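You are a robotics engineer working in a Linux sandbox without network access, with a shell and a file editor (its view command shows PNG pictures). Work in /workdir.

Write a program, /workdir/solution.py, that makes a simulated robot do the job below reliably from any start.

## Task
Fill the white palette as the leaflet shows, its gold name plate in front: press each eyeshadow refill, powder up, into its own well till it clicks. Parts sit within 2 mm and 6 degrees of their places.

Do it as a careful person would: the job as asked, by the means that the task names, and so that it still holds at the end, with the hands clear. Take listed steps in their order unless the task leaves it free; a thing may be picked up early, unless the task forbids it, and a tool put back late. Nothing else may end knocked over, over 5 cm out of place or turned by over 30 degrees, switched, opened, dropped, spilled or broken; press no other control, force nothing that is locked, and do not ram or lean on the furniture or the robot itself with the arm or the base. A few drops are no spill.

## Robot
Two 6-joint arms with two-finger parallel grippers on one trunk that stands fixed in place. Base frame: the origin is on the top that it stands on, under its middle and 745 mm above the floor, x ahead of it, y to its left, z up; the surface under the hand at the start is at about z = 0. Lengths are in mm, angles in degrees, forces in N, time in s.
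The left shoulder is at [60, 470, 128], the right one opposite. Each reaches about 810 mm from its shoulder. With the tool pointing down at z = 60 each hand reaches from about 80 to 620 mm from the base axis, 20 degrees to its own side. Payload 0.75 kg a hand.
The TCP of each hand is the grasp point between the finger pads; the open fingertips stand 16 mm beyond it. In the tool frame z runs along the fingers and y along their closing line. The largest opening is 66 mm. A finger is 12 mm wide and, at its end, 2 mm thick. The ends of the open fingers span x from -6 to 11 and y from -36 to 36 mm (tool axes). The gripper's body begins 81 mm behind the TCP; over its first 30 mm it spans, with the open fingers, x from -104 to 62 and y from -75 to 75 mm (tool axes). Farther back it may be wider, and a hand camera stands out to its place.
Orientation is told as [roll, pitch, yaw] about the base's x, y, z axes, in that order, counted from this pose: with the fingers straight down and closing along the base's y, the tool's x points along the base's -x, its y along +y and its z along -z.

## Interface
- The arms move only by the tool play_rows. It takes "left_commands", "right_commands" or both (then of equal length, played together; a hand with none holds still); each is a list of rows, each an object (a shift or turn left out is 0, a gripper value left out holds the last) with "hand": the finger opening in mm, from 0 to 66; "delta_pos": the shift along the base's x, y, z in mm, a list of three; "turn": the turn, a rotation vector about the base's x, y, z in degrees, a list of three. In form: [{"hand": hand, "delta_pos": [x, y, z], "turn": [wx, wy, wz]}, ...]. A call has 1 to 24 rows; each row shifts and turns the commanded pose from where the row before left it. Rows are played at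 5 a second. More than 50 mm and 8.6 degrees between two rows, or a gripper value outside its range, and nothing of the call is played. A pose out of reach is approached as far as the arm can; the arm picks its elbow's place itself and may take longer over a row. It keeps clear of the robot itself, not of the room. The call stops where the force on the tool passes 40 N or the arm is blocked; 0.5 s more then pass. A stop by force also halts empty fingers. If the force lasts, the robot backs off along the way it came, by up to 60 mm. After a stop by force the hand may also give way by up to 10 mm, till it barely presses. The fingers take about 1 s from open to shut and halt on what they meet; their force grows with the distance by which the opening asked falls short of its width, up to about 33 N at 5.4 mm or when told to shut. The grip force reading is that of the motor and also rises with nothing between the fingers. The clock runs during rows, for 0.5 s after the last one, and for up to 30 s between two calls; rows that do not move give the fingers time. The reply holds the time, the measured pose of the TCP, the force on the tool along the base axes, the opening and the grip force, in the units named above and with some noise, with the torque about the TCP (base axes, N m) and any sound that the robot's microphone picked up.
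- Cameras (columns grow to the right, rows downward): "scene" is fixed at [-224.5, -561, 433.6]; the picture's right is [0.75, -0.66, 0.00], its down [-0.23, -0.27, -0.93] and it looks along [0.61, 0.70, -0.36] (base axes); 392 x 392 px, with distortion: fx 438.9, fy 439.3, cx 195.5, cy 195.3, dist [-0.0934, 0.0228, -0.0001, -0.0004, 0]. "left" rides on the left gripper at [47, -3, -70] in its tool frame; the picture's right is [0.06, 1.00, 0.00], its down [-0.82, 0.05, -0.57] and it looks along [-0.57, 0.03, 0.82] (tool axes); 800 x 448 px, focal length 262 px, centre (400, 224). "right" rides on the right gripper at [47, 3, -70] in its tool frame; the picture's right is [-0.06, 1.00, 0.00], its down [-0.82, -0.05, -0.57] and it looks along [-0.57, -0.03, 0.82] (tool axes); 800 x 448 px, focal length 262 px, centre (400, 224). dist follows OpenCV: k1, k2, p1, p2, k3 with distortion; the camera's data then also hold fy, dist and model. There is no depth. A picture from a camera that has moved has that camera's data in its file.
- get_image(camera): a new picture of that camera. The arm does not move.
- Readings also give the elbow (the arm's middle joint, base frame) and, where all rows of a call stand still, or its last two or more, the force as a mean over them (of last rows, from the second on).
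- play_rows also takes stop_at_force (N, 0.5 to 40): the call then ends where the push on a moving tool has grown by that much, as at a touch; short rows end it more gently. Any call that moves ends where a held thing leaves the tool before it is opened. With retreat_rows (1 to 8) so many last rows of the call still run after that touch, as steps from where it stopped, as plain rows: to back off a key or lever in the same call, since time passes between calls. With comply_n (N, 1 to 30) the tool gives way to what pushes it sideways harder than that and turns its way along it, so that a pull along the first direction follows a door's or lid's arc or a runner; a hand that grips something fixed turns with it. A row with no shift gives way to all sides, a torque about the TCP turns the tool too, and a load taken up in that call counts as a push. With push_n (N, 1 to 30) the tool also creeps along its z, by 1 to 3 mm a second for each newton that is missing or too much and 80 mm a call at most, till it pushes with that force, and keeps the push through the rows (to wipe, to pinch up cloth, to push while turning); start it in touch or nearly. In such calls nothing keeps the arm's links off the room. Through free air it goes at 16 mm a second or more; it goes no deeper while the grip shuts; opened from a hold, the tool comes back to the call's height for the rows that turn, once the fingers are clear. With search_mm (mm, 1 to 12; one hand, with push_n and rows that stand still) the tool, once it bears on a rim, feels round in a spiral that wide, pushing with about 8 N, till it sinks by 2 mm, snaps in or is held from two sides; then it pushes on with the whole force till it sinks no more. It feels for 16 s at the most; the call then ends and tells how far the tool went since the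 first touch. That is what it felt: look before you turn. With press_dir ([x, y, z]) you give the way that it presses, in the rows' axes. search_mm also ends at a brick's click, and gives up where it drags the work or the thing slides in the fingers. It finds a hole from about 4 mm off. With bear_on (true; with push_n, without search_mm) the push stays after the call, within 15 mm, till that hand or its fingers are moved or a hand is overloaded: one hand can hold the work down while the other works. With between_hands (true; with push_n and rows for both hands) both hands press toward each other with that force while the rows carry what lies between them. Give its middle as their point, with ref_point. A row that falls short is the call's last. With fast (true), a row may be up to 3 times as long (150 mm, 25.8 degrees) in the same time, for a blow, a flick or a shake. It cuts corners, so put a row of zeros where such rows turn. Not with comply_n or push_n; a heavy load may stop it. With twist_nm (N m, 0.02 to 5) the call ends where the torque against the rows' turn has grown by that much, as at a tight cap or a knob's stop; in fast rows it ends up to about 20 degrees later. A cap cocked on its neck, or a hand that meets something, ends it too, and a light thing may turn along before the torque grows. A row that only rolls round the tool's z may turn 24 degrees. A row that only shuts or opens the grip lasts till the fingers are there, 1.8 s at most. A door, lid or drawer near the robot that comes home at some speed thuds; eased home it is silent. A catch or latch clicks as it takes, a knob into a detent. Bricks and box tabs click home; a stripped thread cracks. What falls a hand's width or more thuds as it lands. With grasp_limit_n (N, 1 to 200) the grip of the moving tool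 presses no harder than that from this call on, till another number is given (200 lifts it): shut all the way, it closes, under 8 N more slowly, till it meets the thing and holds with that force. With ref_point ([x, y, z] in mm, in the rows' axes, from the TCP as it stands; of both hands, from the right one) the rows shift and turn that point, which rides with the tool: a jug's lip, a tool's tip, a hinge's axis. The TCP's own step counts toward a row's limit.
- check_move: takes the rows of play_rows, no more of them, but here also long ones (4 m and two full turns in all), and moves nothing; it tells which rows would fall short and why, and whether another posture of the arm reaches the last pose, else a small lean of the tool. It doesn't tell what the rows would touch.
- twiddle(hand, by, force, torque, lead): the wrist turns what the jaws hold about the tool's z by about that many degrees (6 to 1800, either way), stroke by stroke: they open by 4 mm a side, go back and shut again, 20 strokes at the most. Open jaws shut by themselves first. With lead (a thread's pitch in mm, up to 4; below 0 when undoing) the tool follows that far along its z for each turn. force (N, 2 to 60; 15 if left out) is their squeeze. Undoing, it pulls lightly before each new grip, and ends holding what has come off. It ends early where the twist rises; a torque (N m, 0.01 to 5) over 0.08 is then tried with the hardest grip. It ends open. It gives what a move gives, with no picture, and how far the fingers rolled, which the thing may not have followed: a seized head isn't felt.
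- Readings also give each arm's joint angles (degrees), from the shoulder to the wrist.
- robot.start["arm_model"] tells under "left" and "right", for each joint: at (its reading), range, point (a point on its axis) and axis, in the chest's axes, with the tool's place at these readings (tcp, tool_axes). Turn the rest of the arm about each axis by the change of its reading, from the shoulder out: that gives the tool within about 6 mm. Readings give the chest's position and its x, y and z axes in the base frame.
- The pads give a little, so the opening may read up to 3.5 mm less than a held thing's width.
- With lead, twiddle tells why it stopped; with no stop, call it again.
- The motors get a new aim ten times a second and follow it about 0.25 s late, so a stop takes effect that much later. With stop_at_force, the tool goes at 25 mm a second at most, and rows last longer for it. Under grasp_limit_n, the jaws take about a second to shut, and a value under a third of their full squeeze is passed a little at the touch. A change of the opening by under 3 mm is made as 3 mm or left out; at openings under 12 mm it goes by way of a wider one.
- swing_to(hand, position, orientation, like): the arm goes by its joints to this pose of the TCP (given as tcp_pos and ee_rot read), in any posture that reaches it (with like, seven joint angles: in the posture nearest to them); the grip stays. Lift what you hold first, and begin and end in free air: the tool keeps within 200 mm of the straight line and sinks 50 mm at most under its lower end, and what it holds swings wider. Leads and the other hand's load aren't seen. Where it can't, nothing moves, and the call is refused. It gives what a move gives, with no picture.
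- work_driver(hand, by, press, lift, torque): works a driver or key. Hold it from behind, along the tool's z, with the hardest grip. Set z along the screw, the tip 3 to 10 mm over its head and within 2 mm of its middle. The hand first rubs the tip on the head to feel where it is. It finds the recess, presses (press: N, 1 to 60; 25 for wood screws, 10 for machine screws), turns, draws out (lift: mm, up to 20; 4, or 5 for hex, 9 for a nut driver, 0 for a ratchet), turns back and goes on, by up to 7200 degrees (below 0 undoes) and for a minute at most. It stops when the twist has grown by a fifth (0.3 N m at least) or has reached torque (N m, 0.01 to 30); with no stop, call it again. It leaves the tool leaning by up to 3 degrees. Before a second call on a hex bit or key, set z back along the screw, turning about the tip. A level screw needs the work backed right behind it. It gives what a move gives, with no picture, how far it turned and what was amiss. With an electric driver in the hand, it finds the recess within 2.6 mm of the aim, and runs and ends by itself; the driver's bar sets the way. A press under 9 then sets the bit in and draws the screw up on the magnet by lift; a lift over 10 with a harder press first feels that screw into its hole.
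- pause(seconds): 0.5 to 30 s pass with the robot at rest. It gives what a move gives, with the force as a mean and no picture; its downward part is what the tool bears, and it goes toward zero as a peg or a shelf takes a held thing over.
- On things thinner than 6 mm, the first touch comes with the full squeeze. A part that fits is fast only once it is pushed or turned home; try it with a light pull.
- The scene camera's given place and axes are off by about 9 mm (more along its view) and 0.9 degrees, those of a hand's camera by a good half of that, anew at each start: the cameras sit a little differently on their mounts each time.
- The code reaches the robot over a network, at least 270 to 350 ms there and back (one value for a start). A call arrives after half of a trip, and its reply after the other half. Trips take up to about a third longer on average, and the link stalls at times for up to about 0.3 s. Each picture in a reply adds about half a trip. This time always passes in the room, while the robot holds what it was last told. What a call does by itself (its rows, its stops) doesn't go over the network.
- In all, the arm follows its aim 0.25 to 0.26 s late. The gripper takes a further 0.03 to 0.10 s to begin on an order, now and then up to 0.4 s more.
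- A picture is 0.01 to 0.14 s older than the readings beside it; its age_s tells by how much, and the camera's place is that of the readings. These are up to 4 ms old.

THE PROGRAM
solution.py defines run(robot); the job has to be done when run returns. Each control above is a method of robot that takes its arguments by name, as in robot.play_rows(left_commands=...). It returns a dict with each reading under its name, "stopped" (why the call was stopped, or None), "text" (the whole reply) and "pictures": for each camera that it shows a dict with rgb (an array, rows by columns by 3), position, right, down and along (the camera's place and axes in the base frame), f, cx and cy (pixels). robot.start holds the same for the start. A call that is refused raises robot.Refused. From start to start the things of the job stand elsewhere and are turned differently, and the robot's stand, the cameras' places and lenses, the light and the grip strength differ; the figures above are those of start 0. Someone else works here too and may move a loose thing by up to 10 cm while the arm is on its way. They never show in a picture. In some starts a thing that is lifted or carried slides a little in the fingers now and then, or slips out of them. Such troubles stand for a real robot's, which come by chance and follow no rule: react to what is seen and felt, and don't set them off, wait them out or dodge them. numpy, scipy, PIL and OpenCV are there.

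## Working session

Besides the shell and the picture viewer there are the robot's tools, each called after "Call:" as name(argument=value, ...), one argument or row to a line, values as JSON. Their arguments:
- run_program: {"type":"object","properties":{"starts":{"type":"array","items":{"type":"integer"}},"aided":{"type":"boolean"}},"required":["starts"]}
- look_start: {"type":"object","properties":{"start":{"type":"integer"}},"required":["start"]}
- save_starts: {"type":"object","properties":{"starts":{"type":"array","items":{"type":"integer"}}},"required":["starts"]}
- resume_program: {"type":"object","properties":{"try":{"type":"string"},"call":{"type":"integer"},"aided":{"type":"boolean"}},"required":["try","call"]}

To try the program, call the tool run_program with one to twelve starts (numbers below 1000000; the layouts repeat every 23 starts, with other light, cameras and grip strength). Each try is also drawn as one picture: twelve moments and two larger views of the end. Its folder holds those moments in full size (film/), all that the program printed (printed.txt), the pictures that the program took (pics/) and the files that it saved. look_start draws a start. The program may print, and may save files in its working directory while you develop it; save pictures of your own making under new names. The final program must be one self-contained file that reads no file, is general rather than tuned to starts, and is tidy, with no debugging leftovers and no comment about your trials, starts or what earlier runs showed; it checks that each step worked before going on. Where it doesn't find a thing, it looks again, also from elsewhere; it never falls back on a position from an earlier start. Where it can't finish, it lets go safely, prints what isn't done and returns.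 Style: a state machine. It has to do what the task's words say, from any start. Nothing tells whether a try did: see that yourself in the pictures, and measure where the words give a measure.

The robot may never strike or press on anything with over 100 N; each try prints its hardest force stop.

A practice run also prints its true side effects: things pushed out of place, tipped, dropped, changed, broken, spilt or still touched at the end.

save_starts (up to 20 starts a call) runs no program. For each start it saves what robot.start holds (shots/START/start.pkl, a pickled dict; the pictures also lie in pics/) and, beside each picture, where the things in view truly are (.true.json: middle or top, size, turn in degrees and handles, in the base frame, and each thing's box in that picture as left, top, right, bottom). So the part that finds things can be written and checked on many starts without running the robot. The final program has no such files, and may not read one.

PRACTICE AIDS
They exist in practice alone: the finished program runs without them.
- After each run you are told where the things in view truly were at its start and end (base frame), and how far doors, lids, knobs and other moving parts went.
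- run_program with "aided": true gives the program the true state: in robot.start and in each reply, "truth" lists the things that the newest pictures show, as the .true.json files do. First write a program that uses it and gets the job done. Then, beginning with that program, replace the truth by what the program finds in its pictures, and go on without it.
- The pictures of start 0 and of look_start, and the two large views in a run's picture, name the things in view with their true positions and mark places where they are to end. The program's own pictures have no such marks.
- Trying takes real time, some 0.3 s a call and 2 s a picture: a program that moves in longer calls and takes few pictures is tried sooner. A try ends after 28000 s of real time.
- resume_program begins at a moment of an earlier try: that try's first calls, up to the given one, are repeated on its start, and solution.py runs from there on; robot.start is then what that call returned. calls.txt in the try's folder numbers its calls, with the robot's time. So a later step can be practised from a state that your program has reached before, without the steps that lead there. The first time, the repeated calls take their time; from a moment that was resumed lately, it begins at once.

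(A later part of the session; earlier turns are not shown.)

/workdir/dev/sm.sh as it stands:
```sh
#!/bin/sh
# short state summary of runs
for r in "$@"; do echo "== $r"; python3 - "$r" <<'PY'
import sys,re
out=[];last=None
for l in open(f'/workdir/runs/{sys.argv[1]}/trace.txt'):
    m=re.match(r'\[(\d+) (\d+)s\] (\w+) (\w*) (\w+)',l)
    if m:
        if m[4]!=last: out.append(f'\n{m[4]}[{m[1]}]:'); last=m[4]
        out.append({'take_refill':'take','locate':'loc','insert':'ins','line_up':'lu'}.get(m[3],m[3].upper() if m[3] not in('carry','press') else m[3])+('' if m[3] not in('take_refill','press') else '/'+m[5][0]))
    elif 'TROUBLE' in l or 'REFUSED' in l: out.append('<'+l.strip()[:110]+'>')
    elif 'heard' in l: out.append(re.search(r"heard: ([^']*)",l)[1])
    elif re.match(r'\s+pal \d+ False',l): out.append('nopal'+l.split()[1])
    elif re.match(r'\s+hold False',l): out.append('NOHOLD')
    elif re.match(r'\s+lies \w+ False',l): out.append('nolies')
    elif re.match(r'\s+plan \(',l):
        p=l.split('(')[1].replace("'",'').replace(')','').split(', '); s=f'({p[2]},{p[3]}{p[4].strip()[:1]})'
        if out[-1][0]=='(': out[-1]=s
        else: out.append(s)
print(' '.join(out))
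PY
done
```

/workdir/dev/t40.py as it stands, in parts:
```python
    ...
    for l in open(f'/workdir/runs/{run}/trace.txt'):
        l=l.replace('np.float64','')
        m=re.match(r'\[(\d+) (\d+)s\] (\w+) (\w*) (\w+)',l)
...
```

```bash
cd /workdir; t(){ sed 's/np.float64//g; s/array//g' runs/$1/trace.txt | grep -v stock | cut -c1-170; }; t 026_start115 | head -22; t 026_start116 | head -24; cd dev;  sh sm.sh $(cd ../runs; ls -d 026_*) | sed 's/nopal[0-9]* //g' | grep -v -E '^\w+\[[0-9]+\]: loc \([0-9]+,[0-9]+\) (\([0-9]+,[0-9]+\) )?take/. carry lu ins press/. snap $' | grep -v '^$' | grep -v 'INSPECT' | grep -v 'BEGIN SURVEY $'; grep -h -E ' pal [0-9]+ False' -B1 ../runs/026*/trace.txt | grep -E '^\[' | awk '{print $3}' | sort | uniq -c
```

```text
[0 0s] begin  right
     pal 0 False true ([279.0, 9.0, 17.0], -105.0)
     pal 0 False true ([279.0, 9.0, 17.0], -105.0)
[0 0s] survey  left
     pal 3 (([280.7,  14.4]), (-103.1), ([-0. , -0.4]), (-2.9)) true ([279.0, 9.0, 17.0], -105.0)
     pal 6 (([288.6,   5.7]), (-108.9), ([-0.7, -0.3]), (-1.6)) true ([279.0, 9.0, 17.0], -105.0)
     pal 9 (([287.1,  15. ]), (-103.1), ([ 0.3, -0.7]), (-0.9)) true ([279.0, 9.0, 17.0], -105.0)
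[9 34s] turn_palette  left
     pal 12 (([277.4,   8.2]), (-108.8), ([-1.2, -0.6]), (-3.1)) true ([279.0, 9.0, 17.0], -105.0)
     pal 14 (([277.8,   8.5]), (-108.8), ([-1.1, -0.6]), (-3.1)) true ([279.0, 9.0, 17.0], -105.0)
   call 18 play_rows [] stopped in row 9 (right hand): the held thing left the tool; the commanded pose is now the measured one
   TROUBLE the right arm stopped: stopped in row 9 (right hand): the held thing left the tool; the commanded pose is now the measured one
[18 59s] recover  right
[20 62s] survey  right
     pal 22 (([280.5,   8.3]), (-96.8), ([-1.1, -0.5]), (-2.9)) true ([282.0, 8.0, 17.0], -93.0)
[22 64s] locate gold right
     plan ('right', 88, 0, 44, '')
     pal 24 (([290.7,   6.3]), (-97.2), ([-1.2, -0.7]), (-2.1)) true ([282.0, 8.0, 17.0], -93.0)
     plan ('right', 86, 0, 44, '')
[24 70s] take_refill gold right
[31 84s] carry gold right
     pal 33 (([284.1,  11.2]), (-96.8), ([-0.7, -0.2]), (-2.5)) true ([282.0, 8.0, 17.0], -93.0)
[0 0s] begin  right
     pal 0 False true ([278.0, 60.0, 17.0], -60.0)
     pal 0 False true ([278.0, 60.0, 17.0], -60.0)
[0 0s] survey  left
     pal 3 (([281.3,  63.1]), (-60.5), ([-1.5,  0.1]), (-0.5)) true ([278.0, 60.0, 17.0], -60.0)
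     pal 6 (([286.3,  52.1]), (-62.8), ([-0.1, -2.2]), (0.5)) true ([278.0, 60.0, 17.0], -60.0)
     pal 9 (([279.1,  63.1]), (-60.7), ([-1.5, -0.3]), (-0.5)) true ([278.0, 60.0, 17.0], -60.0)
[9 34s] turn_palette  left
     pal 11 (([280.7,  62.7]), (-60.6), ([-1.5,  0.1]), (-0.6)) true ([278.0, 60.0, 17.0], -60.0)
     pal 13 (([362.7,  30.2]), (-60.4), ([-1.5,  0.3]), (-0.6)) true ([361.0, 29.0, 17.0], -59.0)
[13 45s] survey  left
     pal 17 (([368.2,  17.7]), (-62.5), ([-0.1, -2.2]), (-0.3)) true ([361.0, 29.0, 17.0], -59.0)
[17 57s] turn_palette  right
     pal 20 (([362.9,  32.4]), (-60.0), ([-1.6, -0. ]), (-0.6)) true ([361.0, 29.0, 17.0], -59.0)
     pal 22 (([363. ,  30.9]), (-60.5), ([-1.4,  0.1]), (-0.1)) true ([361.0, 29.0, 17.0], -59.0)
     pal 30 (([360.9,  32.9]), (-89.5), ([-1.5,  0.1]), (-0.1)) true ([359.0, 30.0, 17.0], -89.0)
[30 90s] locate gold left
     plan ('right', 19, 24, 44, '')
     pal 33 (([371.3,  12.9]), (-92.8), ([-0.3, -2. ]), (3.6)) true ([359.0, 30.0, 17.0], -89.0)
     plan ('right', 17, 24, 44, '')
[33 100s] take_refill gold right
[40 114s] carry gold right
     pal 42 False true ([359.0, 30.0, 17.0], -89.0)
[42 119s] seek_palette gold right
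== 026_start115
[0]: BEGIN SURVEY TURN_PALETTE <TROUBLE the right arm stopped: stopped in row 9 (right hand): the held thing left the tool; the commanded pose> RECOVER SURVEY 
== 026_start116
[0]: BEGIN SURVEY TURN_PALETTE SURVEY TURN_PALETTE 
gold[30]: loc (24,44) take/r carry SEEK_PALETTE carry lu ins press/r snap 
pink[58]: loc (12,44) take/l carry SEEK_PALETTE carry SET_DOWN loc (24,44) take/l carry lu ins press/l snap 
cream[103]: loc (0,44r) take/r SET_DOWN loc (12,44) take/l carry lu ins press/l snap 
== 026_start119
[0]: BEGIN SURVEY TURN_PALETTE 
== 026_start122
cream[57]: loc (0,44r) (0,44r) take/r SET_DOWN loc (12,44) (12,44) take/l carry lu ins press/l snap 
== 026_start126
cream[53]: loc (0,44r) (0,44r) take/r SET_DOWN loc (0,44) (0,44) take/l carry lu ins press/l snap 
== 026_start127
[0]: BEGIN SURVEY TURN_PALETTE 
== 026_start128
== 026_start131
gold[9]: loc (0,44) (0,44) take/l <TROUBLE the refill is not where it was> RECOVER SURVEY nolies loc (0,44) take/l carry lu ins press/l snap 
cream[71]: loc (0,44r) take/r SET_DOWN loc (0,44) take/l carry lu ins press/l snap 
== 026_start132
gold[9]: loc (12,44) take/r <TROUBLE the refill is not where it was> RECOVER SURVEY loc (12,44) take/r carry lu ins press/r snap 
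== 026_start133
[0]: BEGIN SURVEY TURN_PALETTE 
== 026_start134
[0]: BEGIN SURVEY TURN_PALETTE 
cream[67]: loc (0,44r) take/r SET_DOWN loc (0,44) (0,44) take/l carry lu ins press/l snap 
== 026_start137
cream[69]: loc (0,44r) take/r SET_DOWN loc (12,44) (12,44) take/l carry lu ins press/l snap 
      6 begin
      2 carry
      1 survey
```

```bash
cd /workdir; cat dev/build.sh; wc -l src/*.py; cat src/a_base.py src/b_see.py
```

```text
#!/bin/sh
# usage: build.sh [extra dev files]
cd /workdir && cat src/a_base.py src/b_see.py src/c_arm.py src/d_job.py "$@" > solution.py && python3 -c "import ast;ast.parse(open('solution.py').read())" && wc -l solution.py
  259 src/a_base.py
  312 src/b_see.py
  276 src/c_arm.py
  552 src/d_job.py
 1399 total
"""Fills the palette with the eyeshadow refills as its leaflet shows.

Lengths are in mm, angles in degrees, poses are 4 x 4 matrices. A refill's pose is that of the
middle of its powder; the palette's is that of the middle of its top, with y away from the name plate.
"""
import itertools
from collections import Counter
from dataclasses import dataclass

import cv2
import numpy as np
from numpy.linalg import inv, norm
from scipy.ndimage import gaussian_filter1d, maximum_filter
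from scipy.spatial.transform import Rotation

BOARD_TOP = 9.0
PALETTE_TOP = 25.0
PALETTE_HALF = np.array([75.0, 83.0])
WELL_HALF = 15.4
WELLS = [np.array([x, y, 0.0]) for y in (54, 8, -38) for x in (46, 0, -46)]  # in the order of the leaflet's steps
REFILL_HEIGHT = 13.0
LYING = BOARD_TOP + REFILL_HEIGHT  # the height of the powder of a refill on the board
STANDS_OUT = 6.0  # a seated refill above the palette
POWDER_HALF = 13.18
TIP = np.array([3.2, 0.0, 16.0])  # between the fingertips, in the tool frame
FINGER = np.array([[-2, 0, 16], [8.3, 0, 16], [8.3, 2, 16], [20, 21, -37], [28, 27, -47], [24, 21, -67],
                   [1, 47, -66], [-35, 9, -68], [-20, 5, -45]])  # its outline as the hand's camera sees it
DOWN = np.diag([-1.0, 1.0, -1.0])  # the tool's axes at zero roll, pitch and yaw
SIDES = np.array([[1.0, 0, 0], [0, 1, 0], [-1, 0, 0], [0, -1, 0]])
CORNERS = SIDES + np.roll(SIDES, 1, 0)


# ---------------------------------------------------------------- geometry

def pose(R=np.eye(3), t=(0, 0, 0)):
    T = np.eye(4)
    T[:3, :3], T[:3, 3] = R, t
    return T


def turn(vector):
    return Rotation.from_rotvec(vector, degrees=True).as_matrix()


def turn_of(R):
    return Rotation.from_matrix(R).as_rotvec(degrees=True)


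def yawed(angle):
    return turn([0, 0, angle])


def yaw_of(T):
    return np.degrees(np.arctan2(T[1, 0], T[0, 0]))


def tilt_of(T):
    return np.degrees(np.arccos(min(1.0, T[2, 2])))


def wrap(angle, period=360.0):
    return (angle + period / 2) % period - period / 2


def apply(T, points):
    return np.asarray(points, float) @ T[:3, :3].T + T[:3, 3]


def unit(v):
    return v / np.maximum(norm(v, axis=-1, keepdims=True), 1e-9)


def raised(T, height):
    return pose(t=[0, 0, height]) @ T


def difference(goal, T):
    """The shift and the turn that take T to goal."""
    return np.r_[goal[:3, 3] - T[:3, 3], turn_of(goal[:3, :3] @ T[:3, :3].T)]


def grid(*spans):
    return np.stack(np.meshgrid(*spans, indexing='ij'), -1).astype(float)


def gap(T, half, points):
    """How far the points lie outside a rectangle at T, seen from above; below 0 inside it."""
    beyond = abs(apply(inv(T), points)[..., :2]) - half
    return norm(np.maximum(beyond, 0), axis=-1) + np.minimum(beyond.max(-1), 0)


def squared_up(T, yaw):
    """The pose of a square thing, counted from the side that comes nearest to that yaw."""
    return T @ pose(yawed(90 * np.round((yaw - yaw_of(T)) / 90)))


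# ---------------------------------------------------------------- pictures and edges

def sample(image, uv):
    flat = np.asarray(uv, np.float32).reshape(-1, 2)
    padded = np.concatenate([flat, np.zeros((512 - len(flat) % 512, 2), np.float32)]).reshape(-1, 512, 2)
    out = cv2.remap(image, padded, None, cv2.INTER_LINEAR, borderMode=cv2.BORDER_REPLICATE)
    return out.reshape(-1, *image.shape[2:])[:len(flat)].reshape(*uv.shape[:-1], *image.shape[2:])


def blur(image, sigma):
    return cv2.GaussianBlur(image, (0, 0), sigma)


def grow(mask, by):
    return cv2.dilate(mask, np.ones((2 * by + 1, 2 * by + 1), np.uint8))


def shade(colour, ground):
    """A colour against the neutral ground beside it: two hues and, counting less, the brightness."""
    r, g, b = np.moveaxis(np.log((colour + 8) / (ground + 8)), -1, 0)
    return np.stack([r - g, 0.7 * (g - b), 0.17 * (r + g + b)], -1)


class View:
    """A hand camera's picture. cam is the camera's pose; hidden marks what the fingers and their load cover."""

    def __init__(self, picture):
        self.image = np.asarray(picture['rgb'], np.float32)
        self.shades = 8 * shade(self.image, 128)
        self.f = picture['f']
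        self.centre = np.array([picture['cx'], picture['cy']]) - 0.5
        self.size = np.array(self.image.shape[1::-1])
        axes = np.array([picture['right'], picture['down'], picture['along']]).T
        self.cam = pose(Rotation.from_matrix(axes).as_matrix(), picture['position'])
        self.hidden = np.zeros(self.image.shape[:2], np.uint8)

    def pixel(self, Q):
        return Q[..., :2] / np.maximum(Q[..., 2:], 1.0) * self.f + self.centre

    def project(self, T, points):
        """Where the points of a thing at T (camera frame) show."""
        return self.pixel(apply(T, points))

    def shows(self, uv, hidden):
        return ((uv > 4) & (uv < self.size - 5)).all(-1) & (sample(hidden, uv) == 0)

    def hide_fingers(self, tool, opening):
        for side in (-1, 1):
            outline = self.project(tool, (FINGER + [0, opening / 2, 0]) * [1, side, 1])
            cv2.fillPoly(self.hidden, [outline.round().astype(np.int32)], 1)

    def hidden_with(self, refills, height=REFILL_HEIGHT):
        """What is hidden once refills at these poses cover their part of the picture, too."""
        mask = self.hidden.copy()
        for T in refills:
            corners = apply(T, grid((-15, 15), (-15, 15), (0, -height)).reshape(-1, 3))
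            if corners[:, 2].min() > 1:
                cv2.fillConvexPoly(mask, cv2.convexHull(self.pixel(corners).round().astype(np.int32)), 1)
        return mask

    def from_above(self, image, z, step):
        """The image laid on the level plane at z: its points, its values and where it is seen."""
        points = grid(np.arange(120, 500, step), np.arange(-560, 560, step), [z])[:, :, 0]
        Q = apply(inv(self.cam), points)
        uv = self.pixel(Q)
        return points, sample(image, uv), self.shows(uv, grow(self.hidden, 3)) & (Q[..., 2] > 20)


class Edges:
    """Points on a model's edges, each with the edge's direction and the way out of its face."""

    def __init__(self, points=(), along=(), out=()):
        self.points, self.along, self.out = (np.array(a, float).reshape(-1, 3) for a in (points, along, out))

    def __len__(self):
        return len(self.points)

    def __getitem__(self, k):
        return Edges(self.points[k], self.along[k], self.out[k])

    def __add__(self, other):
        return Edges(np.r_[self.points, other.points], np.r_[self.along, other.along], np.r_[self.out, other.out])

    def frame(self, view, T):
        """Each point's pixel, with the edge's tangent and outward normal in the picture."""
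        uv = view.project(T, self.points)
        t = unit(view.project(T, self.points + 0.1 * self.along) - uv)
        n = np.c_[t[:, 1], -t[:, 0]]
        return uv, t, n * np.sign(np.sum(n * (view.project(T, self.points + 0.1 * self.out) - uv), 1))[:, None]


def line(a, b, out, step):
    a, b = np.array(a, float), np.array(b, float)
    count = int(norm(b - a) / step) + 1
    return Edges(np.linspace(a, b, count), [unit(b - a)] * count, [out] * count)


def rectangle(centre, half, step, trim, sign=1):
    edges, half = Edges(), np.r_[half, 0]
    for d, e in zip(SIDES, np.roll(SIDES, -1, 0)):
        middle, span = centre + d * half, e * (half - trim)
        edges += line(middle - span, middle + span, sign * d, step)
    return edges


def find_edges(view, image, edges, T, reach, least, first=False):
    """Seeks each edge along its normal: a fall in a grey image, any change in a colour image.

    Takes the strongest one nearby or, with first, the innermost clear one. Returns pixels, normals and success.
    """
    uv, t, n = edges.frame(view, T)
    s = np.arange(-reach - 3, reach + 3.01, 0.5)
    across = uv[:, None] + n[:, None] * s[:, None]
    profile = np.mean([sample(image, across + t[:, None] * k) for k in range(-2, 3)], 0)
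    slope = 2 * gaussian_filter1d(profile, 1.4, axis=1, order=1)
    slope = norm(slope, axis=2) if slope.ndim == 3 else -slope
    peaks = slope * ((slope >= np.roll(slope, 1, 1)) & (slope > np.roll(slope, -1, 1)) & (slope > least) & (abs(s) <= reach))
    if first:
        k = (peaks > 0.4 * peaks.max(1, keepdims=True)).argmax(1)
    else:
        k = (peaks * np.exp(-0.5 * (s / reach) ** 2)).argmax(1)
    a, b, c = (slope[np.arange(len(k)), k + d] for d in (-1, 0, 1))
    offset = s[k] + np.clip(0.25 * (a - c) / np.minimum(a - 2 * b + c, -1e-9), -0.5, 0.5)
    return uv + n * offset[:, None], n, peaks.max(1) > 0


def fit_pose(view, T, points, seen, normals, scale, prior, slack):
    """Robust least squares for a thing's pose in the camera; slack is how far it may lie from prior."""
    hold = 0.25 / np.r_[slack[:3], np.radians(slack[3:])] ** 2
    for _ in range(5):
        Q = apply(T, points)
        miss = np.sum((view.pixel(Q) - seen) * normals, 1)
        d = (np.c_[normals, -np.sum(normals * Q[:, :2], 1) / Q[:, 2]] * view.f / Q[:, 2:]) @ T[:3, :3]
        J = np.c_[d, np.cross(points, d)]
        weight = 1 / (1 + (miss / scale) ** 2) ** 2
        off = inv(prior) @ T
        pull = hold * np.r_[off[:3, 3], np.radians(turn_of(off[:3, :3]))]
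        step = -np.linalg.solve(J.T @ (J * weight[:, None]) + np.diag(hold), J.T @ (weight * miss) + pull)
        T = T @ pose(turn(np.degrees(step[3:])), step[:3])
    return T, abs(np.sum((view.project(T, points) - seen) * normals, 1))


# ---------------------------------------------------------------- finding the fingers

def find_fingers(view, nominal, opening):
    """The tool's pose in its camera, from the outline of the open fingertips, and the share of it that fits."""
    edges = Edges()
    for s in (-1, 1):
        y = s * opening / 2
        edges += line([0.3, y, 16], [6.2, y, 16], [0, s, 0], 0.8)
        edges += line([-1.88, y, 14.5], [-4.0, y, 2], [0, s, 0], 1.1)
        edges += line([8.6, y + s * 1.8, 14.5], [10.9, y + s * 1.8, 8], [-1, 0, 0], 0.8)
    image = view.image.max(2)
    smooth = np.minimum(blur(image, 1.5), np.median(image[:image.shape[0] // 2]))
    shifts = grid(*[np.arange(-25, 25.1, 1.25)] * 3).reshape(-1, 3)
    n = edges[::2].frame(view, nominal)[2]
    uv = view.project(nominal, edges[::2].points + shifts[:, None])
    score = (sample(smooth, uv - 2.5 * n) + sample(smooth, uv - 7 * n) - 2 * sample(smooth, uv + 2.5 * n)).mean(1)
    T = nominal @ pose(t=shifts[score.argmax()])
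    for reach in (4, 3, 2):
        seen, n, ok = find_edges(view, image, edges, T, reach, 1.5)
        T, miss = fit_pose(view, T, edges.points[ok], seen[ok], n[ok], 0.8, nominal, [20, 20, 20, 0.5, 0.1, 0.5])
    return T, np.sum(miss < 0.8) / len(edges)


# ---------------------------------------------------------------- colours and the leaflet

PLATE = grid(np.arange(-50, 51, 5), (-73, -66), [0]).reshape(-1, 3)


def unlikeness(seen, wanted):
    """Under 1 where two shades may be the same powder."""
    play = 0.11 + 0.15 * norm(wanted[..., :2], axis=-1)
    return np.hypot(norm((seen - wanted)[..., :2], axis=-1) / play, (seen - wanted)[..., 2] / 0.25)


def is_gold(tint):
    return tint[1] > 0.2 and 0 < tint[0] < tint[1]


def printed_squares(view):
    """The middles of the small, solid patches that are darker than what is around them."""
    dark = blur(view.image.min(2), 0.6)
    ink = dark < 0.7 * cv2.morphologyEx(dark, cv2.MORPH_CLOSE, np.ones((31, 31), np.uint8))
    ink = cv2.morphologyEx(ink.astype(np.uint8), cv2.MORPH_OPEN, np.ones((5, 5), np.uint8))
    _, _, stats, middles = cv2.connectedComponentsWithStats(ink, connectivity=4)
    width, height, area = stats[:, 2:].T
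    return middles[(area > 50) & (area < 1000) & (area > 0.45 * np.maximum(width, height) ** 2)]


def read_leaflet(view):
    """The shade for each well, from the leaflet's picture of the full palette, or None."""
    wells = np.array(WELLS)[:, :2]
    patch = grid(*[np.arange(-6, 7, 3)] * 2).reshape(-1, 2)
    between = grid((-23, 23), (31, -15)).reshape(-1, 1, 2) + patch / 3
    squares = printed_squares(view)
    best, clearest = None, 0.15
    for middle in squares:
        for x, y in itertools.permutations(sorted(squares - middle, key=norm)[1:7], 2):
            if x[1] * y[0] - x[0] * y[1] < 0.8 * norm(x) * norm(y) or not 0.6 < norm(x) / norm(y) < 1.7:
                continue
            misses = norm((middle + (wells - wells[4]) / 46 @ [x, y])[:, None] - squares, axis=2)
            hit = misses.min(1) < 0.25 * norm(x)
            H = cv2.findHomography(wells[hit], squares[misses.argmin(1)[hit]])[0] if hit.sum() >= 7 else None
            if H is None:
                continue
            uv = [cv2.perspectiveTransform(points, H) for points in (wells[:, None] + patch, between, PLATE[None, :, :2])]
            if not all(view.shows(points, view.hidden).all() for points in uv):
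                continue
            colours, paper, plate = (np.median(sample(view.image, points), 1) for points in uv)
            shades = shade(colours, paper.mean(0))
            apart = np.sort(norm(shades[:, None] - shades, axis=2), 1)[:, 1].min()
            if is_gold(shade(plate[0], paper.mean(0))) and apart > clearest:
                best, clearest = shades, apart
    return best


# ---------------------------------------------------------------- finding the palette

OUTLINE = rectangle(np.zeros(3), PALETTE_HALF, 4, 12)
PLATE_RIM = rectangle(np.array([0, -69.5, 0.1]), (60, 7.5), 3, 2, -1)


def well_rims(wells):
    return sum((rectangle(WELLS[k], (WELL_HALF, WELL_HALF), 2.5, 2.5, -1) for k in wells), Edges())


def fit_palette(view, T, filled, empty, reaches, slack):
    """Refines the palette's pose in the camera.

    Returns it, how many more edge points fit than miss, and the share that fits in the worse of its two directions.
    """
    prior, grey = T, view.image.min(2)
    white = OUTLINE + well_rims(empty)
    facing = np.sum((inv(T)[:3, 3] - OUTLINE.points) * OUTLINE.out, 1) > 0
    white.points[:len(OUTLINE), 2] -= facing * (PALETTE_TOP - BOARD_TOP)  # a side that faces the camera ends at its foot
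    tinted = sum((rectangle(WELLS[k] + [0, 0, STANDS_OUT], (POWDER_HALF, POWDER_HALF), 4, 3) for k in filled), PLATE_RIM)
    edges = white + tinted
    closeness = np.clip(120 / inv(T)[2, 3], 1, 1.6)
    for reach in np.round(closeness * np.array(reaches)):
        hidden = view.hidden_with([T @ pose(t=WELLS[k] + [0, 0, STANDS_OUT + 1]) for k in filled], STANDS_OUT + 1)
        found = find_edges(view, grey, white, T, reach, 1.5), find_edges(view, view.shades, tinted, T, reach, 0.12, True)
        seen, n, ok = (np.concatenate(a) for a in zip(*found))
        visible = np.r_[view.shows(view.project(T, white.points), grow(hidden, 4)),
                        view.shows(view.project(T, tinted.points), grow(view.hidden, 4))] & (apply(T, edges.points)[:, 2] > 20)
        ok &= visible
        T, miss = fit_pose(view, T, edges.points[ok], seen[ok], n[ok], max(0.7, reach / 2.5), prior, slack)
    good = np.zeros(len(edges), bool)
    good[ok] = miss < np.maximum(1.0, 0.4 * view.f / apply(T, edges.points[ok])[:, 2])
    ways = abs(edges.out[:, :2]).T > 0.5
    return T, 2 * good.sum() - visible.sum(), min(good[way].sum() / max(30, visible[way].sum()) for way in ways)


def palette_guesses(view, empty, near=None, step=2.0):
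    """The likeliest poses of the palette, near a given one or anywhere, by its edges in the view from above."""
    points, flat, seen = view.from_above(np.log(view.image.min(2) + 20), PALETTE_TOP, step)
    slope = np.dstack(np.gradient(blur(flat, 1.0)))
    slope = blur(slope * seen[..., None] / (norm(slope, axis=2, keepdims=True) + 0.04), 1.0)
    edges = OUTLINE + OUTLINE + PLATE_RIM + well_rims(empty)
    half = int(115 / step)
    slope = cv2.copyMakeBorder(slope, half, half, half, half, cv2.BORDER_CONSTANT)
    allowed = True if near is None else norm(points - near[:3, 3], axis=2) < 25
    found = []
    for yaw in np.arange(0, 360, 6) if near is None else yaw_of(near) + np.arange(-9, 10, 3):
        R = yawed(yaw)
        template = np.zeros((2 * half + 1, 2 * half + 1, 2), np.float32)
        cells = ((edges.points @ R.T)[:, :2] / step).round().astype(int) + half
        np.add.at(template, tuple(cells.T), -(edges.out @ R.T)[:, :2])
        score = cv2.matchTemplate(slope, template, cv2.TM_CCORR) * allowed
        found.append((score.max(), pose(R, points[np.unravel_index(score.argmax(), score.shape)])))
    scores = np.array([score for score, _ in found])
    best = np.flatnonzero(scores == maximum_filter(scores, 7, mode='wrap'))
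    return [found[k][1] for k in sorted(best, key=lambda k: -scores[k])[:6]]


def shows_plate(view, T):
    """Whether the name plate is in view, and gold, where a palette at T has it."""
    plate, white = (view.project(T, PLATE * [1, y, 1] + [0, shift, 0]) for y, shift in ((1, 0), (0, -58)))
    seen = view.shows(plate, view.hidden)
    return seen.sum() >= 10 and is_gold(shade(*(np.median(sample(view.image, uv[seen]), 0) for uv in (plate, white))))


def find_palette(view, filled, empty, guess=None):
    """The palette's pose in the camera, or None. Seeks it at the guess (base frame), near it, then everywhere."""
    def plausible(T):
        turned_as_before = guess is not None and abs(wrap(yaw_of(view.cam @ T) - yaw_of(guess))) < 35
        return tilt_of(view.cam @ T) < 10 and (turned_as_before or shows_plate(view, T))

    found = []
    if guess is not None:
        found = [fit_palette(view, inv(view.cam) @ guess, filled, empty, (10, 7, 5, 3, 2), (10, 10, 3, 1, 1, 5))]
        T, score, share = found[0]
        if score > 70 and share > 0.8 and tilt_of(view.cam @ T) < 10:
            return T
    for near in [None] if guess is None else [guess, None]:
        for G, z in itertools.product(palette_guesses(view, empty, near), [0] if near is None else [0, 5, -5]):
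            found.append(fit_palette(view, inv(view.cam) @ raised(G, z), filled, empty, (8, 6, 4, 3, 2, 2), (30, 30, 20, 5, 5, 10)))
        T, score, share = max((fit for fit in found if plausible(fit[0])), key=lambda fit: fit[1], default=(None, 0, 0))
        if score > 95 and share > 0.8:
            break
    return T if score > 95 and share > 0.66 else None


# ---------------------------------------------------------------- finding the refills

FLAT = [5, 5, 0.3, 0.2, 0.2, 5]  # the slack of a fit where the refill lies flat
BY_SIZE = [5, 5, 2, 0.2, 0.2, 5]  # the same, where its size is to tell its distance
ANYHOW = [5, 5, 3, 4, 4, 5]


def refill_edges(T):
    """The powder's outline, and the body's outline as the camera sees it from where it is."""
    eye, body = inv(T)[:3, 3], Edges()
    for d, e in zip(SIDES, np.roll(SIDES, -1, 0)):
        if eye @ d > 24:
            foot = 14.75 * d - [0, 0, 12.5]
            body += line(foot - 12.5 * e, foot + 12.5 * e, d, 1.2)
        if (eye @ d > 15) != (eye @ e > 15):
            corner = 14.8 * (d + e)
            body += line(corner - [0, 0, 3.5], corner - [0, 0, 11.5], e if eye @ d > 15 else d, 1.0)
    return rectangle(np.zeros(3), (POWDER_HALF, POWDER_HALF), 1.2, 1.5), body


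def search_refill(view, guesses, radius):
    """Slides each guess (camera frame) in its own plane to where a plain square shows best. The best come first."""
    scale = view.f / guesses[0][2, 3]
    gx, gy = (cv2.Sobel(blur(view.shades, 0.8), -1, *d) / 8 for d in ((1, 0), (0, 1)))
    tensor = blur(np.dstack([(gx * gx).sum(2), (gx * gy).sum(2), (gy * gy).sum(2)]), max(0.6, 0.4 * scale))
    span = np.arange(-radius, radius + 0.1, 0.75)
    shifts = grid(span, span, [0]).reshape(-1, 3)
    rim = rectangle(np.zeros(3), (13.7, 13.7), 4, 2)
    inner = rim.points * (1 - max(2.5, 5 / scale) / 13.7)
    found = []
    for T in guesses:
        n = rim.frame(view, T)[2]
        across = np.c_[n[:, 0] ** 2, 2 * n[:, 0] * n[:, 1], n[:, 1] ** 2]
        edge, plain = (abs((sample(tensor, view.project(T, P + shifts[:, None])) * across).sum(2)) ** 0.25
                       for P in (rim.points, inner))
        sides = (edge - plain).reshape(len(shifts), 4, -1).mean(2)
        score = sides.mean(1) + sides.min(1)
        found.append((score.max(), T @ pose(t=shifts[score.argmax()])))
    return sorted(found, key=lambda f: -f[0])


def fit_refill(view, T, slack, whole):
    """Refines a refill's pose in the camera, by its powder or its whole outline. Also tells how much of the powder fits."""
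    prior = T
    for k, reach in enumerate(np.maximum(2, np.round(np.array([4.5, 3, 2.5, 2, 1.6]) * view.f / T[2, 3]) / 2)):
        powder, body = refill_edges(T)
        parts = [(powder, True)] + [(body, False)] * (whole and k > 0 and len(body) > 0)
        points = np.vstack([edges.points for edges, _ in parts])
        found = [find_edges(view, view.shades, edges, T, reach, 0.12, first) for edges, first in parts]
        seen, n, ok = (np.concatenate(a) for a in zip(*found))
        T, miss = fit_pose(view, T, points[ok], seen[ok], n[ok], max(0.8, reach / 2.5), prior, slack)
    good = np.zeros(len(points))
    good[ok] = miss < max(1.0, 0.5 * view.f / T[2, 3])
    return T, good[:len(powder)].mean()


def measure_refill(view, guesses, radius, slack, whole=True):
    """The pose of the refill near the guesses (all in the base frame), and how clearly it shows."""
    found = search_refill(view, [inv(view.cam) @ G for G in guesses], radius)[:max(3, len(guesses) // 3)][:6]
    fits = [fit_refill(view, T, slack, whole) for _, T in found]
    return max(((view.cam @ T, share * search_refill(view, [T], 1.5)[0][0]) for T, share in fits), key=lambda fit: fit[1])


class Hold:
    """How a refill's rim looked when the fingers shut on it. Later pictures tell by that how it has slid."""
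    RIM = rectangle(np.zeros(3), (13.7, 13.7), 2.5, 2)
    ACROSS = RIM.points[:, None] + RIM.out[:, None] * np.arange(-1.8, 1.9, 0.45)[:, None]
    SHIFTS = grid(np.arange(-7, 7.1, 0.5), [0], np.arange(-7.5, 3.1, 0.75)).reshape(-1, 3)

    def __init__(self, view, T):
        self.first = self.latest = T  # in the camera frame
        self.pattern = self.profiles(view, T, self.ACROSS)

    @staticmethod
    def profiles(view, T, points):
        hues = blur(view.shades, 0.8) * np.float32([1, 1, 0.3])  # in these, shadows hardly show
        change = np.diff(sample(hues, view.project(T, points)), axis=-2)
        return change / (norm(change, axis=(-2, -1), keepdims=True) + 0.08)

    def likeness(self, view, T, shifts):
        return (self.profiles(view, T, self.ACROSS + shifts[:, None, None]) * self.pattern).sum((2, 3)).mean(1)

    def follow(self, view):
        """The refill's pose in the camera now, or None if it does not show."""
        found = [(self.likeness(view, self.latest, np.zeros((1, 3)))[0] + 0.06, self.latest)]
        for pitch in range(-21, 22, 3):
            T = self.first @ pose(turn([0, pitch, 0]))
            likeness = self.likeness(view, T, self.SHIFTS)
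            found.append((likeness.max(), T @ pose(t=self.SHIFTS[likeness.argmax()])))
        likeness, T = max(found, key=lambda f: f[0])
        if likeness < 0.3:
            return None
        self.latest = T
        return T


def turned_a_little(T):
    return [T @ pose(yawed(angle), [0, 0, z]) for angle in (0, -3, 3, -7, 7) for z in (0, -3, 3)]


def powder_colours(view, T):
    return sample(view.image, view.project(inv(view.cam) @ T, grid(*[np.arange(-9, 10, 3)] * 2, [0]).reshape(-1, 3)))


@dataclass
class Sighting:
    """A refill as it was seen. flat tells that it lies flat on the board."""
    pose: np.ndarray
    shade: np.ndarray
    clearness: float
    flat: bool


class Overview:
    """A picture laid on the plane of the refills' powder, in which they stand out from the board by their shade."""
    CLEAR = 0.33

    def __init__(self, view, palette):
        self.view, self.palette = view, palette
        self.points, self.flat, self.seen = view.from_above(view.image, LYING, 2.0)
        self.seen &= norm(self.points - view.cam[:3, 3], axis=2) < min(420, 2 * view.cam[2, 3] - 30)
        self.bare = self.seen & (gap(palette, PALETTE_HALF, self.points) > 8)

    def ground(self, point):
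        """The board's colour around the point."""
        near = np.argsort(norm(self.points[self.bare] - point, axis=1))[:2500]
        return np.median(self.flat[self.bare][near], 0)

    def tint(self, T):
        """The shade of a powder at T."""
        return shade(np.median(powder_colours(self.view, T), 0), self.ground(T[:3, 3]))

    def patches(self):
        """The middles of the patches that are as large as a refill and tinted or black."""
        if self.bare.sum() < 500:
            return []
        shades = shade(blur(self.flat, 1.0), self.ground(self.points[self.seen].mean(0)))
        standing_out = np.maximum(norm(shades[..., :2], axis=2), -0.4 * shades[..., 2]) * self.seen
        standing_out = blur(cv2.erode(standing_out, np.ones((9, 9), np.uint8)), 1.5)
        peaks = (standing_out == maximum_filter(standing_out, 15)) & (standing_out > 0.07)
        return self.points[peaks][np.argsort(-standing_out[peaks])[:14]]

    def toward(self, point, z):
        """Where the camera's ray through the point is at that height."""
        eye = self.view.cam[:3, 3]
        return eye + (point - eye) * (eye[2] - z) / (eye[2] - point[2])

    def sighting(self, point, flat):
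        """The refill that the camera sees toward the point, flat on the board or higher up and maybe tilted, or None."""
        heights, tilts = ((LYING, LYING - 6), [np.zeros(3)]) if flat else ((26, 32, 38), [np.zeros(3), *(15 * SIDES), *(32 * SIDES)])
        guesses = [pose(yawed(yaw) @ turn(tilt), self.toward(point, z))
                   for z in heights for tilt in tilts for yaw in range(0, 90, 6)]
        T, clearness = measure_refill(self.view, guesses, 9, BY_SIZE if flat else ANYHOW, whole=flat)
        shades = shade(powder_colours(self.view, T), self.ground(point))
        tint = np.median(shades, 0)
        even = np.percentile(norm(shades - tint, axis=1), 80) < 0.1 + 0.1 * norm(tint)
        in_view = self.view.shows(self.view.project(inv(self.view.cam) @ T, 15 * CORNERS), self.view.hidden).all()
        if clearness < self.CLEAR or not even or not in_view or (norm(tint[:2]) < 0.09 and tint[2] > -0.25):
            return None
        if flat:  # neither its size in the picture nor the arm's reading tells the distance well
            T[:3, 3] = self.toward(T[:3, 3], (T[2, 3] + LYING) / 2)
        return Sighting(T, tint, clearness, flat)

    def on_board(self):
        """The refills that lie flat on the board."""
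        found = [self.sighting(point, True) for point in self.patches() if gap(self.palette, PALETTE_HALF, point) > 5]
        return [s for s in found if s and gap(self.palette, PALETTE_HALF, apply(s.pose, 13 * CORNERS)).min() > 0]

    def astray(self, wanted):
        """The refills of that shade that lie in a well, on the palette or against something."""
        found = [self.sighting(point, False) for point in self.patches() if unlikeness(self.tint(pose(t=point)), wanted) < 1.3]
        return [s for s in found if s]
```

```bash
cd /workdir; cat src/c_arm.py
```

```text
# ---------------------------------------------------------------- the arms

TRAVEL_HEIGHT = 60.0  # of the fingertips


class Trouble(Exception):
    """A step did not go as it should."""


def hand_at(point, heading=0.0, lean=0.0):
    """The tool's pose with its fingertips at the point, leaning toward its camera's side."""
    R = yawed(heading) @ turn([0, -lean, 0]) @ DOWN
    return pose(R, np.asarray(point, float) - R @ TIP)


def heading_of(hand):
    return yaw_of(hand @ pose(DOWN))


def at_least(hand, height):
    """The hand's pose, raised as far as it takes to have the fingertips at that height."""
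    return raised(hand, max(0.0, height - apply(hand, TIP)[2]))


def eased(path):
    """The same path with steps that grow shorter toward its end, so that the arm does not swing past it."""
    left = np.cumsum(np.minimum(1, 0.2 * np.arange(len(path) + 4)))
    left = left[:np.searchsorted(left, len(path) - 1 - 1e-6) + 1]
    at = (len(path) - 1) * (1 - left[::-1] / left[-1])
    return np.transpose([np.interp(at, np.arange(len(path)), joint) for joint in path.T])


class Kinematics:
    JOINTS = [0, 1, 3, 4, 5, 6]  # the third of the seven readings is fixed

    def __init__(self, start, side):
        model = {key: np.array(value) for key, value in start['arm_model'][side].items()}
        chest = pose(np.array(start['chest axes']).T, start['chest position'])
        self.at = model['at'][self.JOINTS]
        self.limits = model['range'][self.JOINTS]
        self.points = apply(chest, model['point'][self.JOINTS])
        self.axes = unit(model['axis'][self.JOINTS]) @ chest[:3, :3].T
        self.tool = chest @ pose(Rotation.from_matrix(model['tool_axes'].T).as_matrix(), model['tcp'])

    def forward(self, q):
        """The tool's pose and its Jacobian."""
        T, axes, points = np.eye(4), [], []
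        for axis, point, R in zip(self.axes, self.points, turn(self.axes * (q - self.at)[:, None])):
            axes.append(T[:3, :3] @ axis)
            points.append(apply(T, point))
            T = T @ pose(R, point - R @ point)
        T = T @ self.tool
        return T, np.vstack([np.radians(np.cross(axes, T[:3, 3] - points)).T, np.transpose(axes)])

    def inverse(self, goal, q):
        """The joint angles near q that reach the goal, or None."""
        q = np.array(q, float)
        for _ in range(20):
            T, J = self.forward(q)
            error = difference(goal, T)
            if abs(error).max() < 2e-3:
                return q
            step = np.linalg.solve(J.T @ J + 1e-4 * np.eye(6), J.T @ error)
            q += step * min(1, 20 / abs(step).max())
        return None


class Arm:
    """One arm with its camera. Poses in and out are true ones: the readings as corrected by what the camera saw.

    Friction lets each joint trail its aim, so every move aims that far beyond its goal.
    """
    LOAD_FRICTION, SAG = 0.0022, 0.0031  # of the shoulder, for each mm of reach

    def __init__(self, robot, side, sounds):
        self.robot, self.side, self.sounds = robot, side, sounds
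        self.sign = 1 if side == 'left' else -1
        self.model = Kinematics(robot.start, side)
        self.shoulder = self.model.points[1]
        self.twist, self.shift = np.eye(3), np.zeros(3)
        self.friction = np.array([0.18, 0.2, 0.42, 0.18, 0.24, 0.22])
        self.take(robot.start)
        self.reset_aim()
        self.shut = False
        self.nominal = inv(View(robot.start['pictures'][side]).cam) @ self.read
        self.tool, self.tool_fit = self.nominal, 0.0  # the tool in its camera, and how well the fingers showed it

    # ---- readings and pictures

    def take(self, reply):
        read = {key[len(self.side) + 1:]: value for key, value in reply.items() if key.startswith(self.side)}
        self.read = pose(Rotation.from_euler('xyz', read['ee_rot'], degrees=True).as_matrix() @ DOWN, read['tcp_pos'])
        angles = np.array(read['joint angles'])[Kinematics.JOINTS]
        self.q = self.model.inverse(self.read, angles)
        if self.q is None:
            self.q = angles
        self.opening = read['opening']
        self.listen(reply)

    def listen(self, reply):
        self.sounds += [text for text in reply.get('text', '').splitlines() if text.startswith('heard')]

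    def corrected(self, read):
        return pose(self.twist @ read[:3, :3], read[:3, 3] + self.shift)

    def as_read(self, T):
        return pose(self.twist.T @ T[:3, :3], T[:3, 3] - self.shift)

    @property
    def now(self):
        return self.corrected(self.read)

    def look(self):
        reply = self.robot.get_image(camera=self.side)
        self.listen(reply)
        return self.view_of(reply)

    def view_of(self, reply):
        view = View(reply['pictures'][self.side])
        if self.tool_fit < 0.8 and self.opening > 60:
            self.tool, self.tool_fit = max(find_fingers(view, self.nominal, self.opening),
                                           (self.tool, self.tool_fit), key=lambda fit: fit[1])
        view.hide_fingers(self.tool, self.opening)
        return self.place(view)

    def place(self, view):
        view.cam = self.now @ inv(self.tool)
        return view

    def level(self, view, palette):
        """Corrects tilt and height by the palette (camera frame), which lies flat. Returns its pose."""
        self.twist = turn(np.degrees(np.cross((view.cam @ palette)[:3, 2], [0, 0, 1]))) @ self.twist
        self.shift[2] += PALETTE_TOP - (self.place(view).cam @ palette)[2, 3]
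        return self.place(view).cam @ palette

    # ---- reach

    def bearing(self, T):
        """The direction from the shoulder to the pose."""
        x, y, _ = T[:3, 3] - self.shoulder
        return np.degrees(np.arctan2(y, x))

    def roll(self, hand):
        return wrap(heading_of(hand) - self.bearing(hand))

    def solve(self, goal, q):
        """The joint angles for a pose that is within reach, or None."""
        q = self.model.inverse(self.as_read(goal), q)
        if q is None or q[2] < 8 or (q < self.model.limits[:, 0] + 3).any() or (q > self.model.limits[:, 1] - 3).any():
            return None
        return q

    def strain(self, *goals):
        """How awkward the worst of the poses is; infinite for a nearly straight arm or a wound-up wrist."""
        worst = 0.0
        for goal in goals:
            seed = [-self.sign * self.bearing(goal), 30, 50, 0, 100, self.sign * self.roll(goal)]
            q = self.solve(goal, seed) if abs(seed[5]) < 140 else None
            if q is None or q[2] < 26:
                return np.inf
            worst = max(worst, max(0, 48 - q[2]) / 15 + (q[5] / 110) ** 2)
        return worst

    def path(self, goals, step):
        """The joint angles on the way through the goals. The way arcs round the shoulder, so it stays within reach."""
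        T, path = self.now, [self.q]
        for goal in goals:
            swing = self.bearing(goal) - self.bearing(T)
            spin = swing + self.roll(goal) - self.roll(T)
            rest = turn_of(yawed(-spin) @ goal[:3, :3] @ T[:3, :3].T)
            a, b = T[:3, 3] - self.shoulder, yawed(-swing) @ (goal[:3, 3] - self.shoulder)
            count = 1 + int(max(norm(goal[:3, 3] - T[:3, 3]) / step, (abs(spin) / 1.5 + norm(rest)) / min(3.8, step / 2)))
            for part in np.arange(1, count + 1) / count:
                point = self.shoulder + yawed(swing * part) @ (a + (b - a) * part)
                path.append(self.solve(pose(yawed(spin * part) @ turn(rest * part) @ T[:3, :3], point), path[-1]))
                if path[-1] is None:
                    raise Trouble(f'the {self.side} arm cannot reach {goal[:3, 3].round()}')
            T = goal

    # ---- moves

    def aim_for(self, q, ways=0):
        """What the joints must aim at to be at q while each turns that way (from -1 to 1)."""
        load = np.eye(6)[1] * norm((self.model.forward(q)[0][:3, 3] - self.shoulder)[:2])
        return q + ways * (self.friction + self.LOAD_FRICTION * load) - self.SAG * load

    def reset_aim(self):
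        self.aim, self.moves = self.aim_for(self.q), 0

    def learn(self, start, ways):
        """Where the joints came to rest tells what they aim at and how much friction they have."""
        slid = (self.q - start) * ways > 0.15
        stuck = np.clip(self.aim, self.aim_for(self.q, -1), self.aim_for(self.q, 1))
        surprise = np.where(slid, self.aim_for(self.q, ways), stuck) - self.aim
        self.moves += 1
        self.aim = self.aim + surprise * max(0.3, 1 / self.moves)
        self.friction -= 0.05 * slid * ways * np.clip(surprise, -0.6, 0.6)

    def play(self, rows):
        for k in range(0, len(rows), 24):
            try:
                reply = self.robot.play_rows(**{self.side + '_commands': rows[k:k + 24]})
            except self.robot.Refused as refusal:
                self.reset_aim()
                raise Trouble(f'a move was refused: {refusal}')
            self.take(reply)
            if reply['stopped'] or 'now the measured one' in reply['text']:
                self.reset_aim()
                raise Trouble(f"the {self.side} arm stopped: {reply['stopped'] or 'it fell short'}")

    def rows_to(self, aims):
        """The rows that lead the joints' aims through these, each within a row's limits."""
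        poses, rows = [self.model.forward(aim)[0] for aim in (self.aim, *aims)], []
        for a, b in zip(poses, poses[1:]):
            step = difference(b, a)
            count = 1 + int(max(norm(step[:3]) / 45, norm(step[3:]) / 8))
            rows += [{'delta_pos': (step[:3] / count).tolist(), 'turn': (step[3:] / count).tolist()}] * count
        return rows

    def move(self, *goals, step=22.0, opening=None, down=False):
        """Moves through the goals. With down, the hand is meant to bear on something and the shoulder keeps leaning."""
        path = self.path(goals, step)
        ways = np.clip(np.diff(path, axis=0) / 0.15, -1, 1)
        if down:
            ways[:, 1] = 1
        aims = np.array([self.aim_for(q, way) for q, way in zip(path, np.r_[ways[:1], ways])])
        if step > 3:
            aims = eased(aims)
        rows = self.rows_to(aims)
        if opening is not None:
            rows[0], self.shut = {**rows[0], 'hand': float(opening)}, False
        self.aim = aims[-1]
        self.play(rows)
        if not down:
            self.learn(path[0], ways[-1])

    def lower_to(self, goal, step, above, below):
        """Comes down to the goal, and again if it ends more than that above or below it."""
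        self.move(goal, step=step)
        for _ in range(2):
            height = self.now[2, 3] - goal[2, 3]
            if height < -below:
                self.move(raised(goal, 10), step=step)
            if not -below <= height <= above:
                self.move(goal, step=step)

    def grip(self, opening):
        self.shut = opening == 0
        self.play([{'hand': float(opening)}, {}, {}])

    def rise(self, height=TRAVEL_HEIGHT):
        """Lifts the fingertips to that height; a stretched arm draws back as it does."""
        lift = height - apply(self.now, TIP)[2]
        if lift > 8:
            goal = raised(self.now, lift)
            q = self.solve(goal, self.q)
            if q is None or q[2] < 20:
                goal[:3, 3] += 0.6 * lift * unit((self.shoulder - goal[:3, 3]) * [1, 1, 0])
            self.move(goal, step=10)

    def travel(self, goal, opening=None):
        """Goes to the goal above all that lies on the board."""
        way = [goal]
        if norm(difference(goal, self.now)[[0, 1, 5]]) > 25:
            self.rise()
            way = [at_least(goal, TRAVEL_HEIGHT)] + way * int(apply(goal, TIP)[2] < TRAVEL_HEIGHT)
        self.move(*way, step=28, opening=opening)

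    def park(self):
        """Goes up and out to its own side."""
        goal = hand_at(self.shoulder * [1, 1, 0] + [240, -20 * self.sign, 170])
        if norm(goal[:3, 3] - self.now[:3, 3]) > 60:
            self.travel(goal)
```

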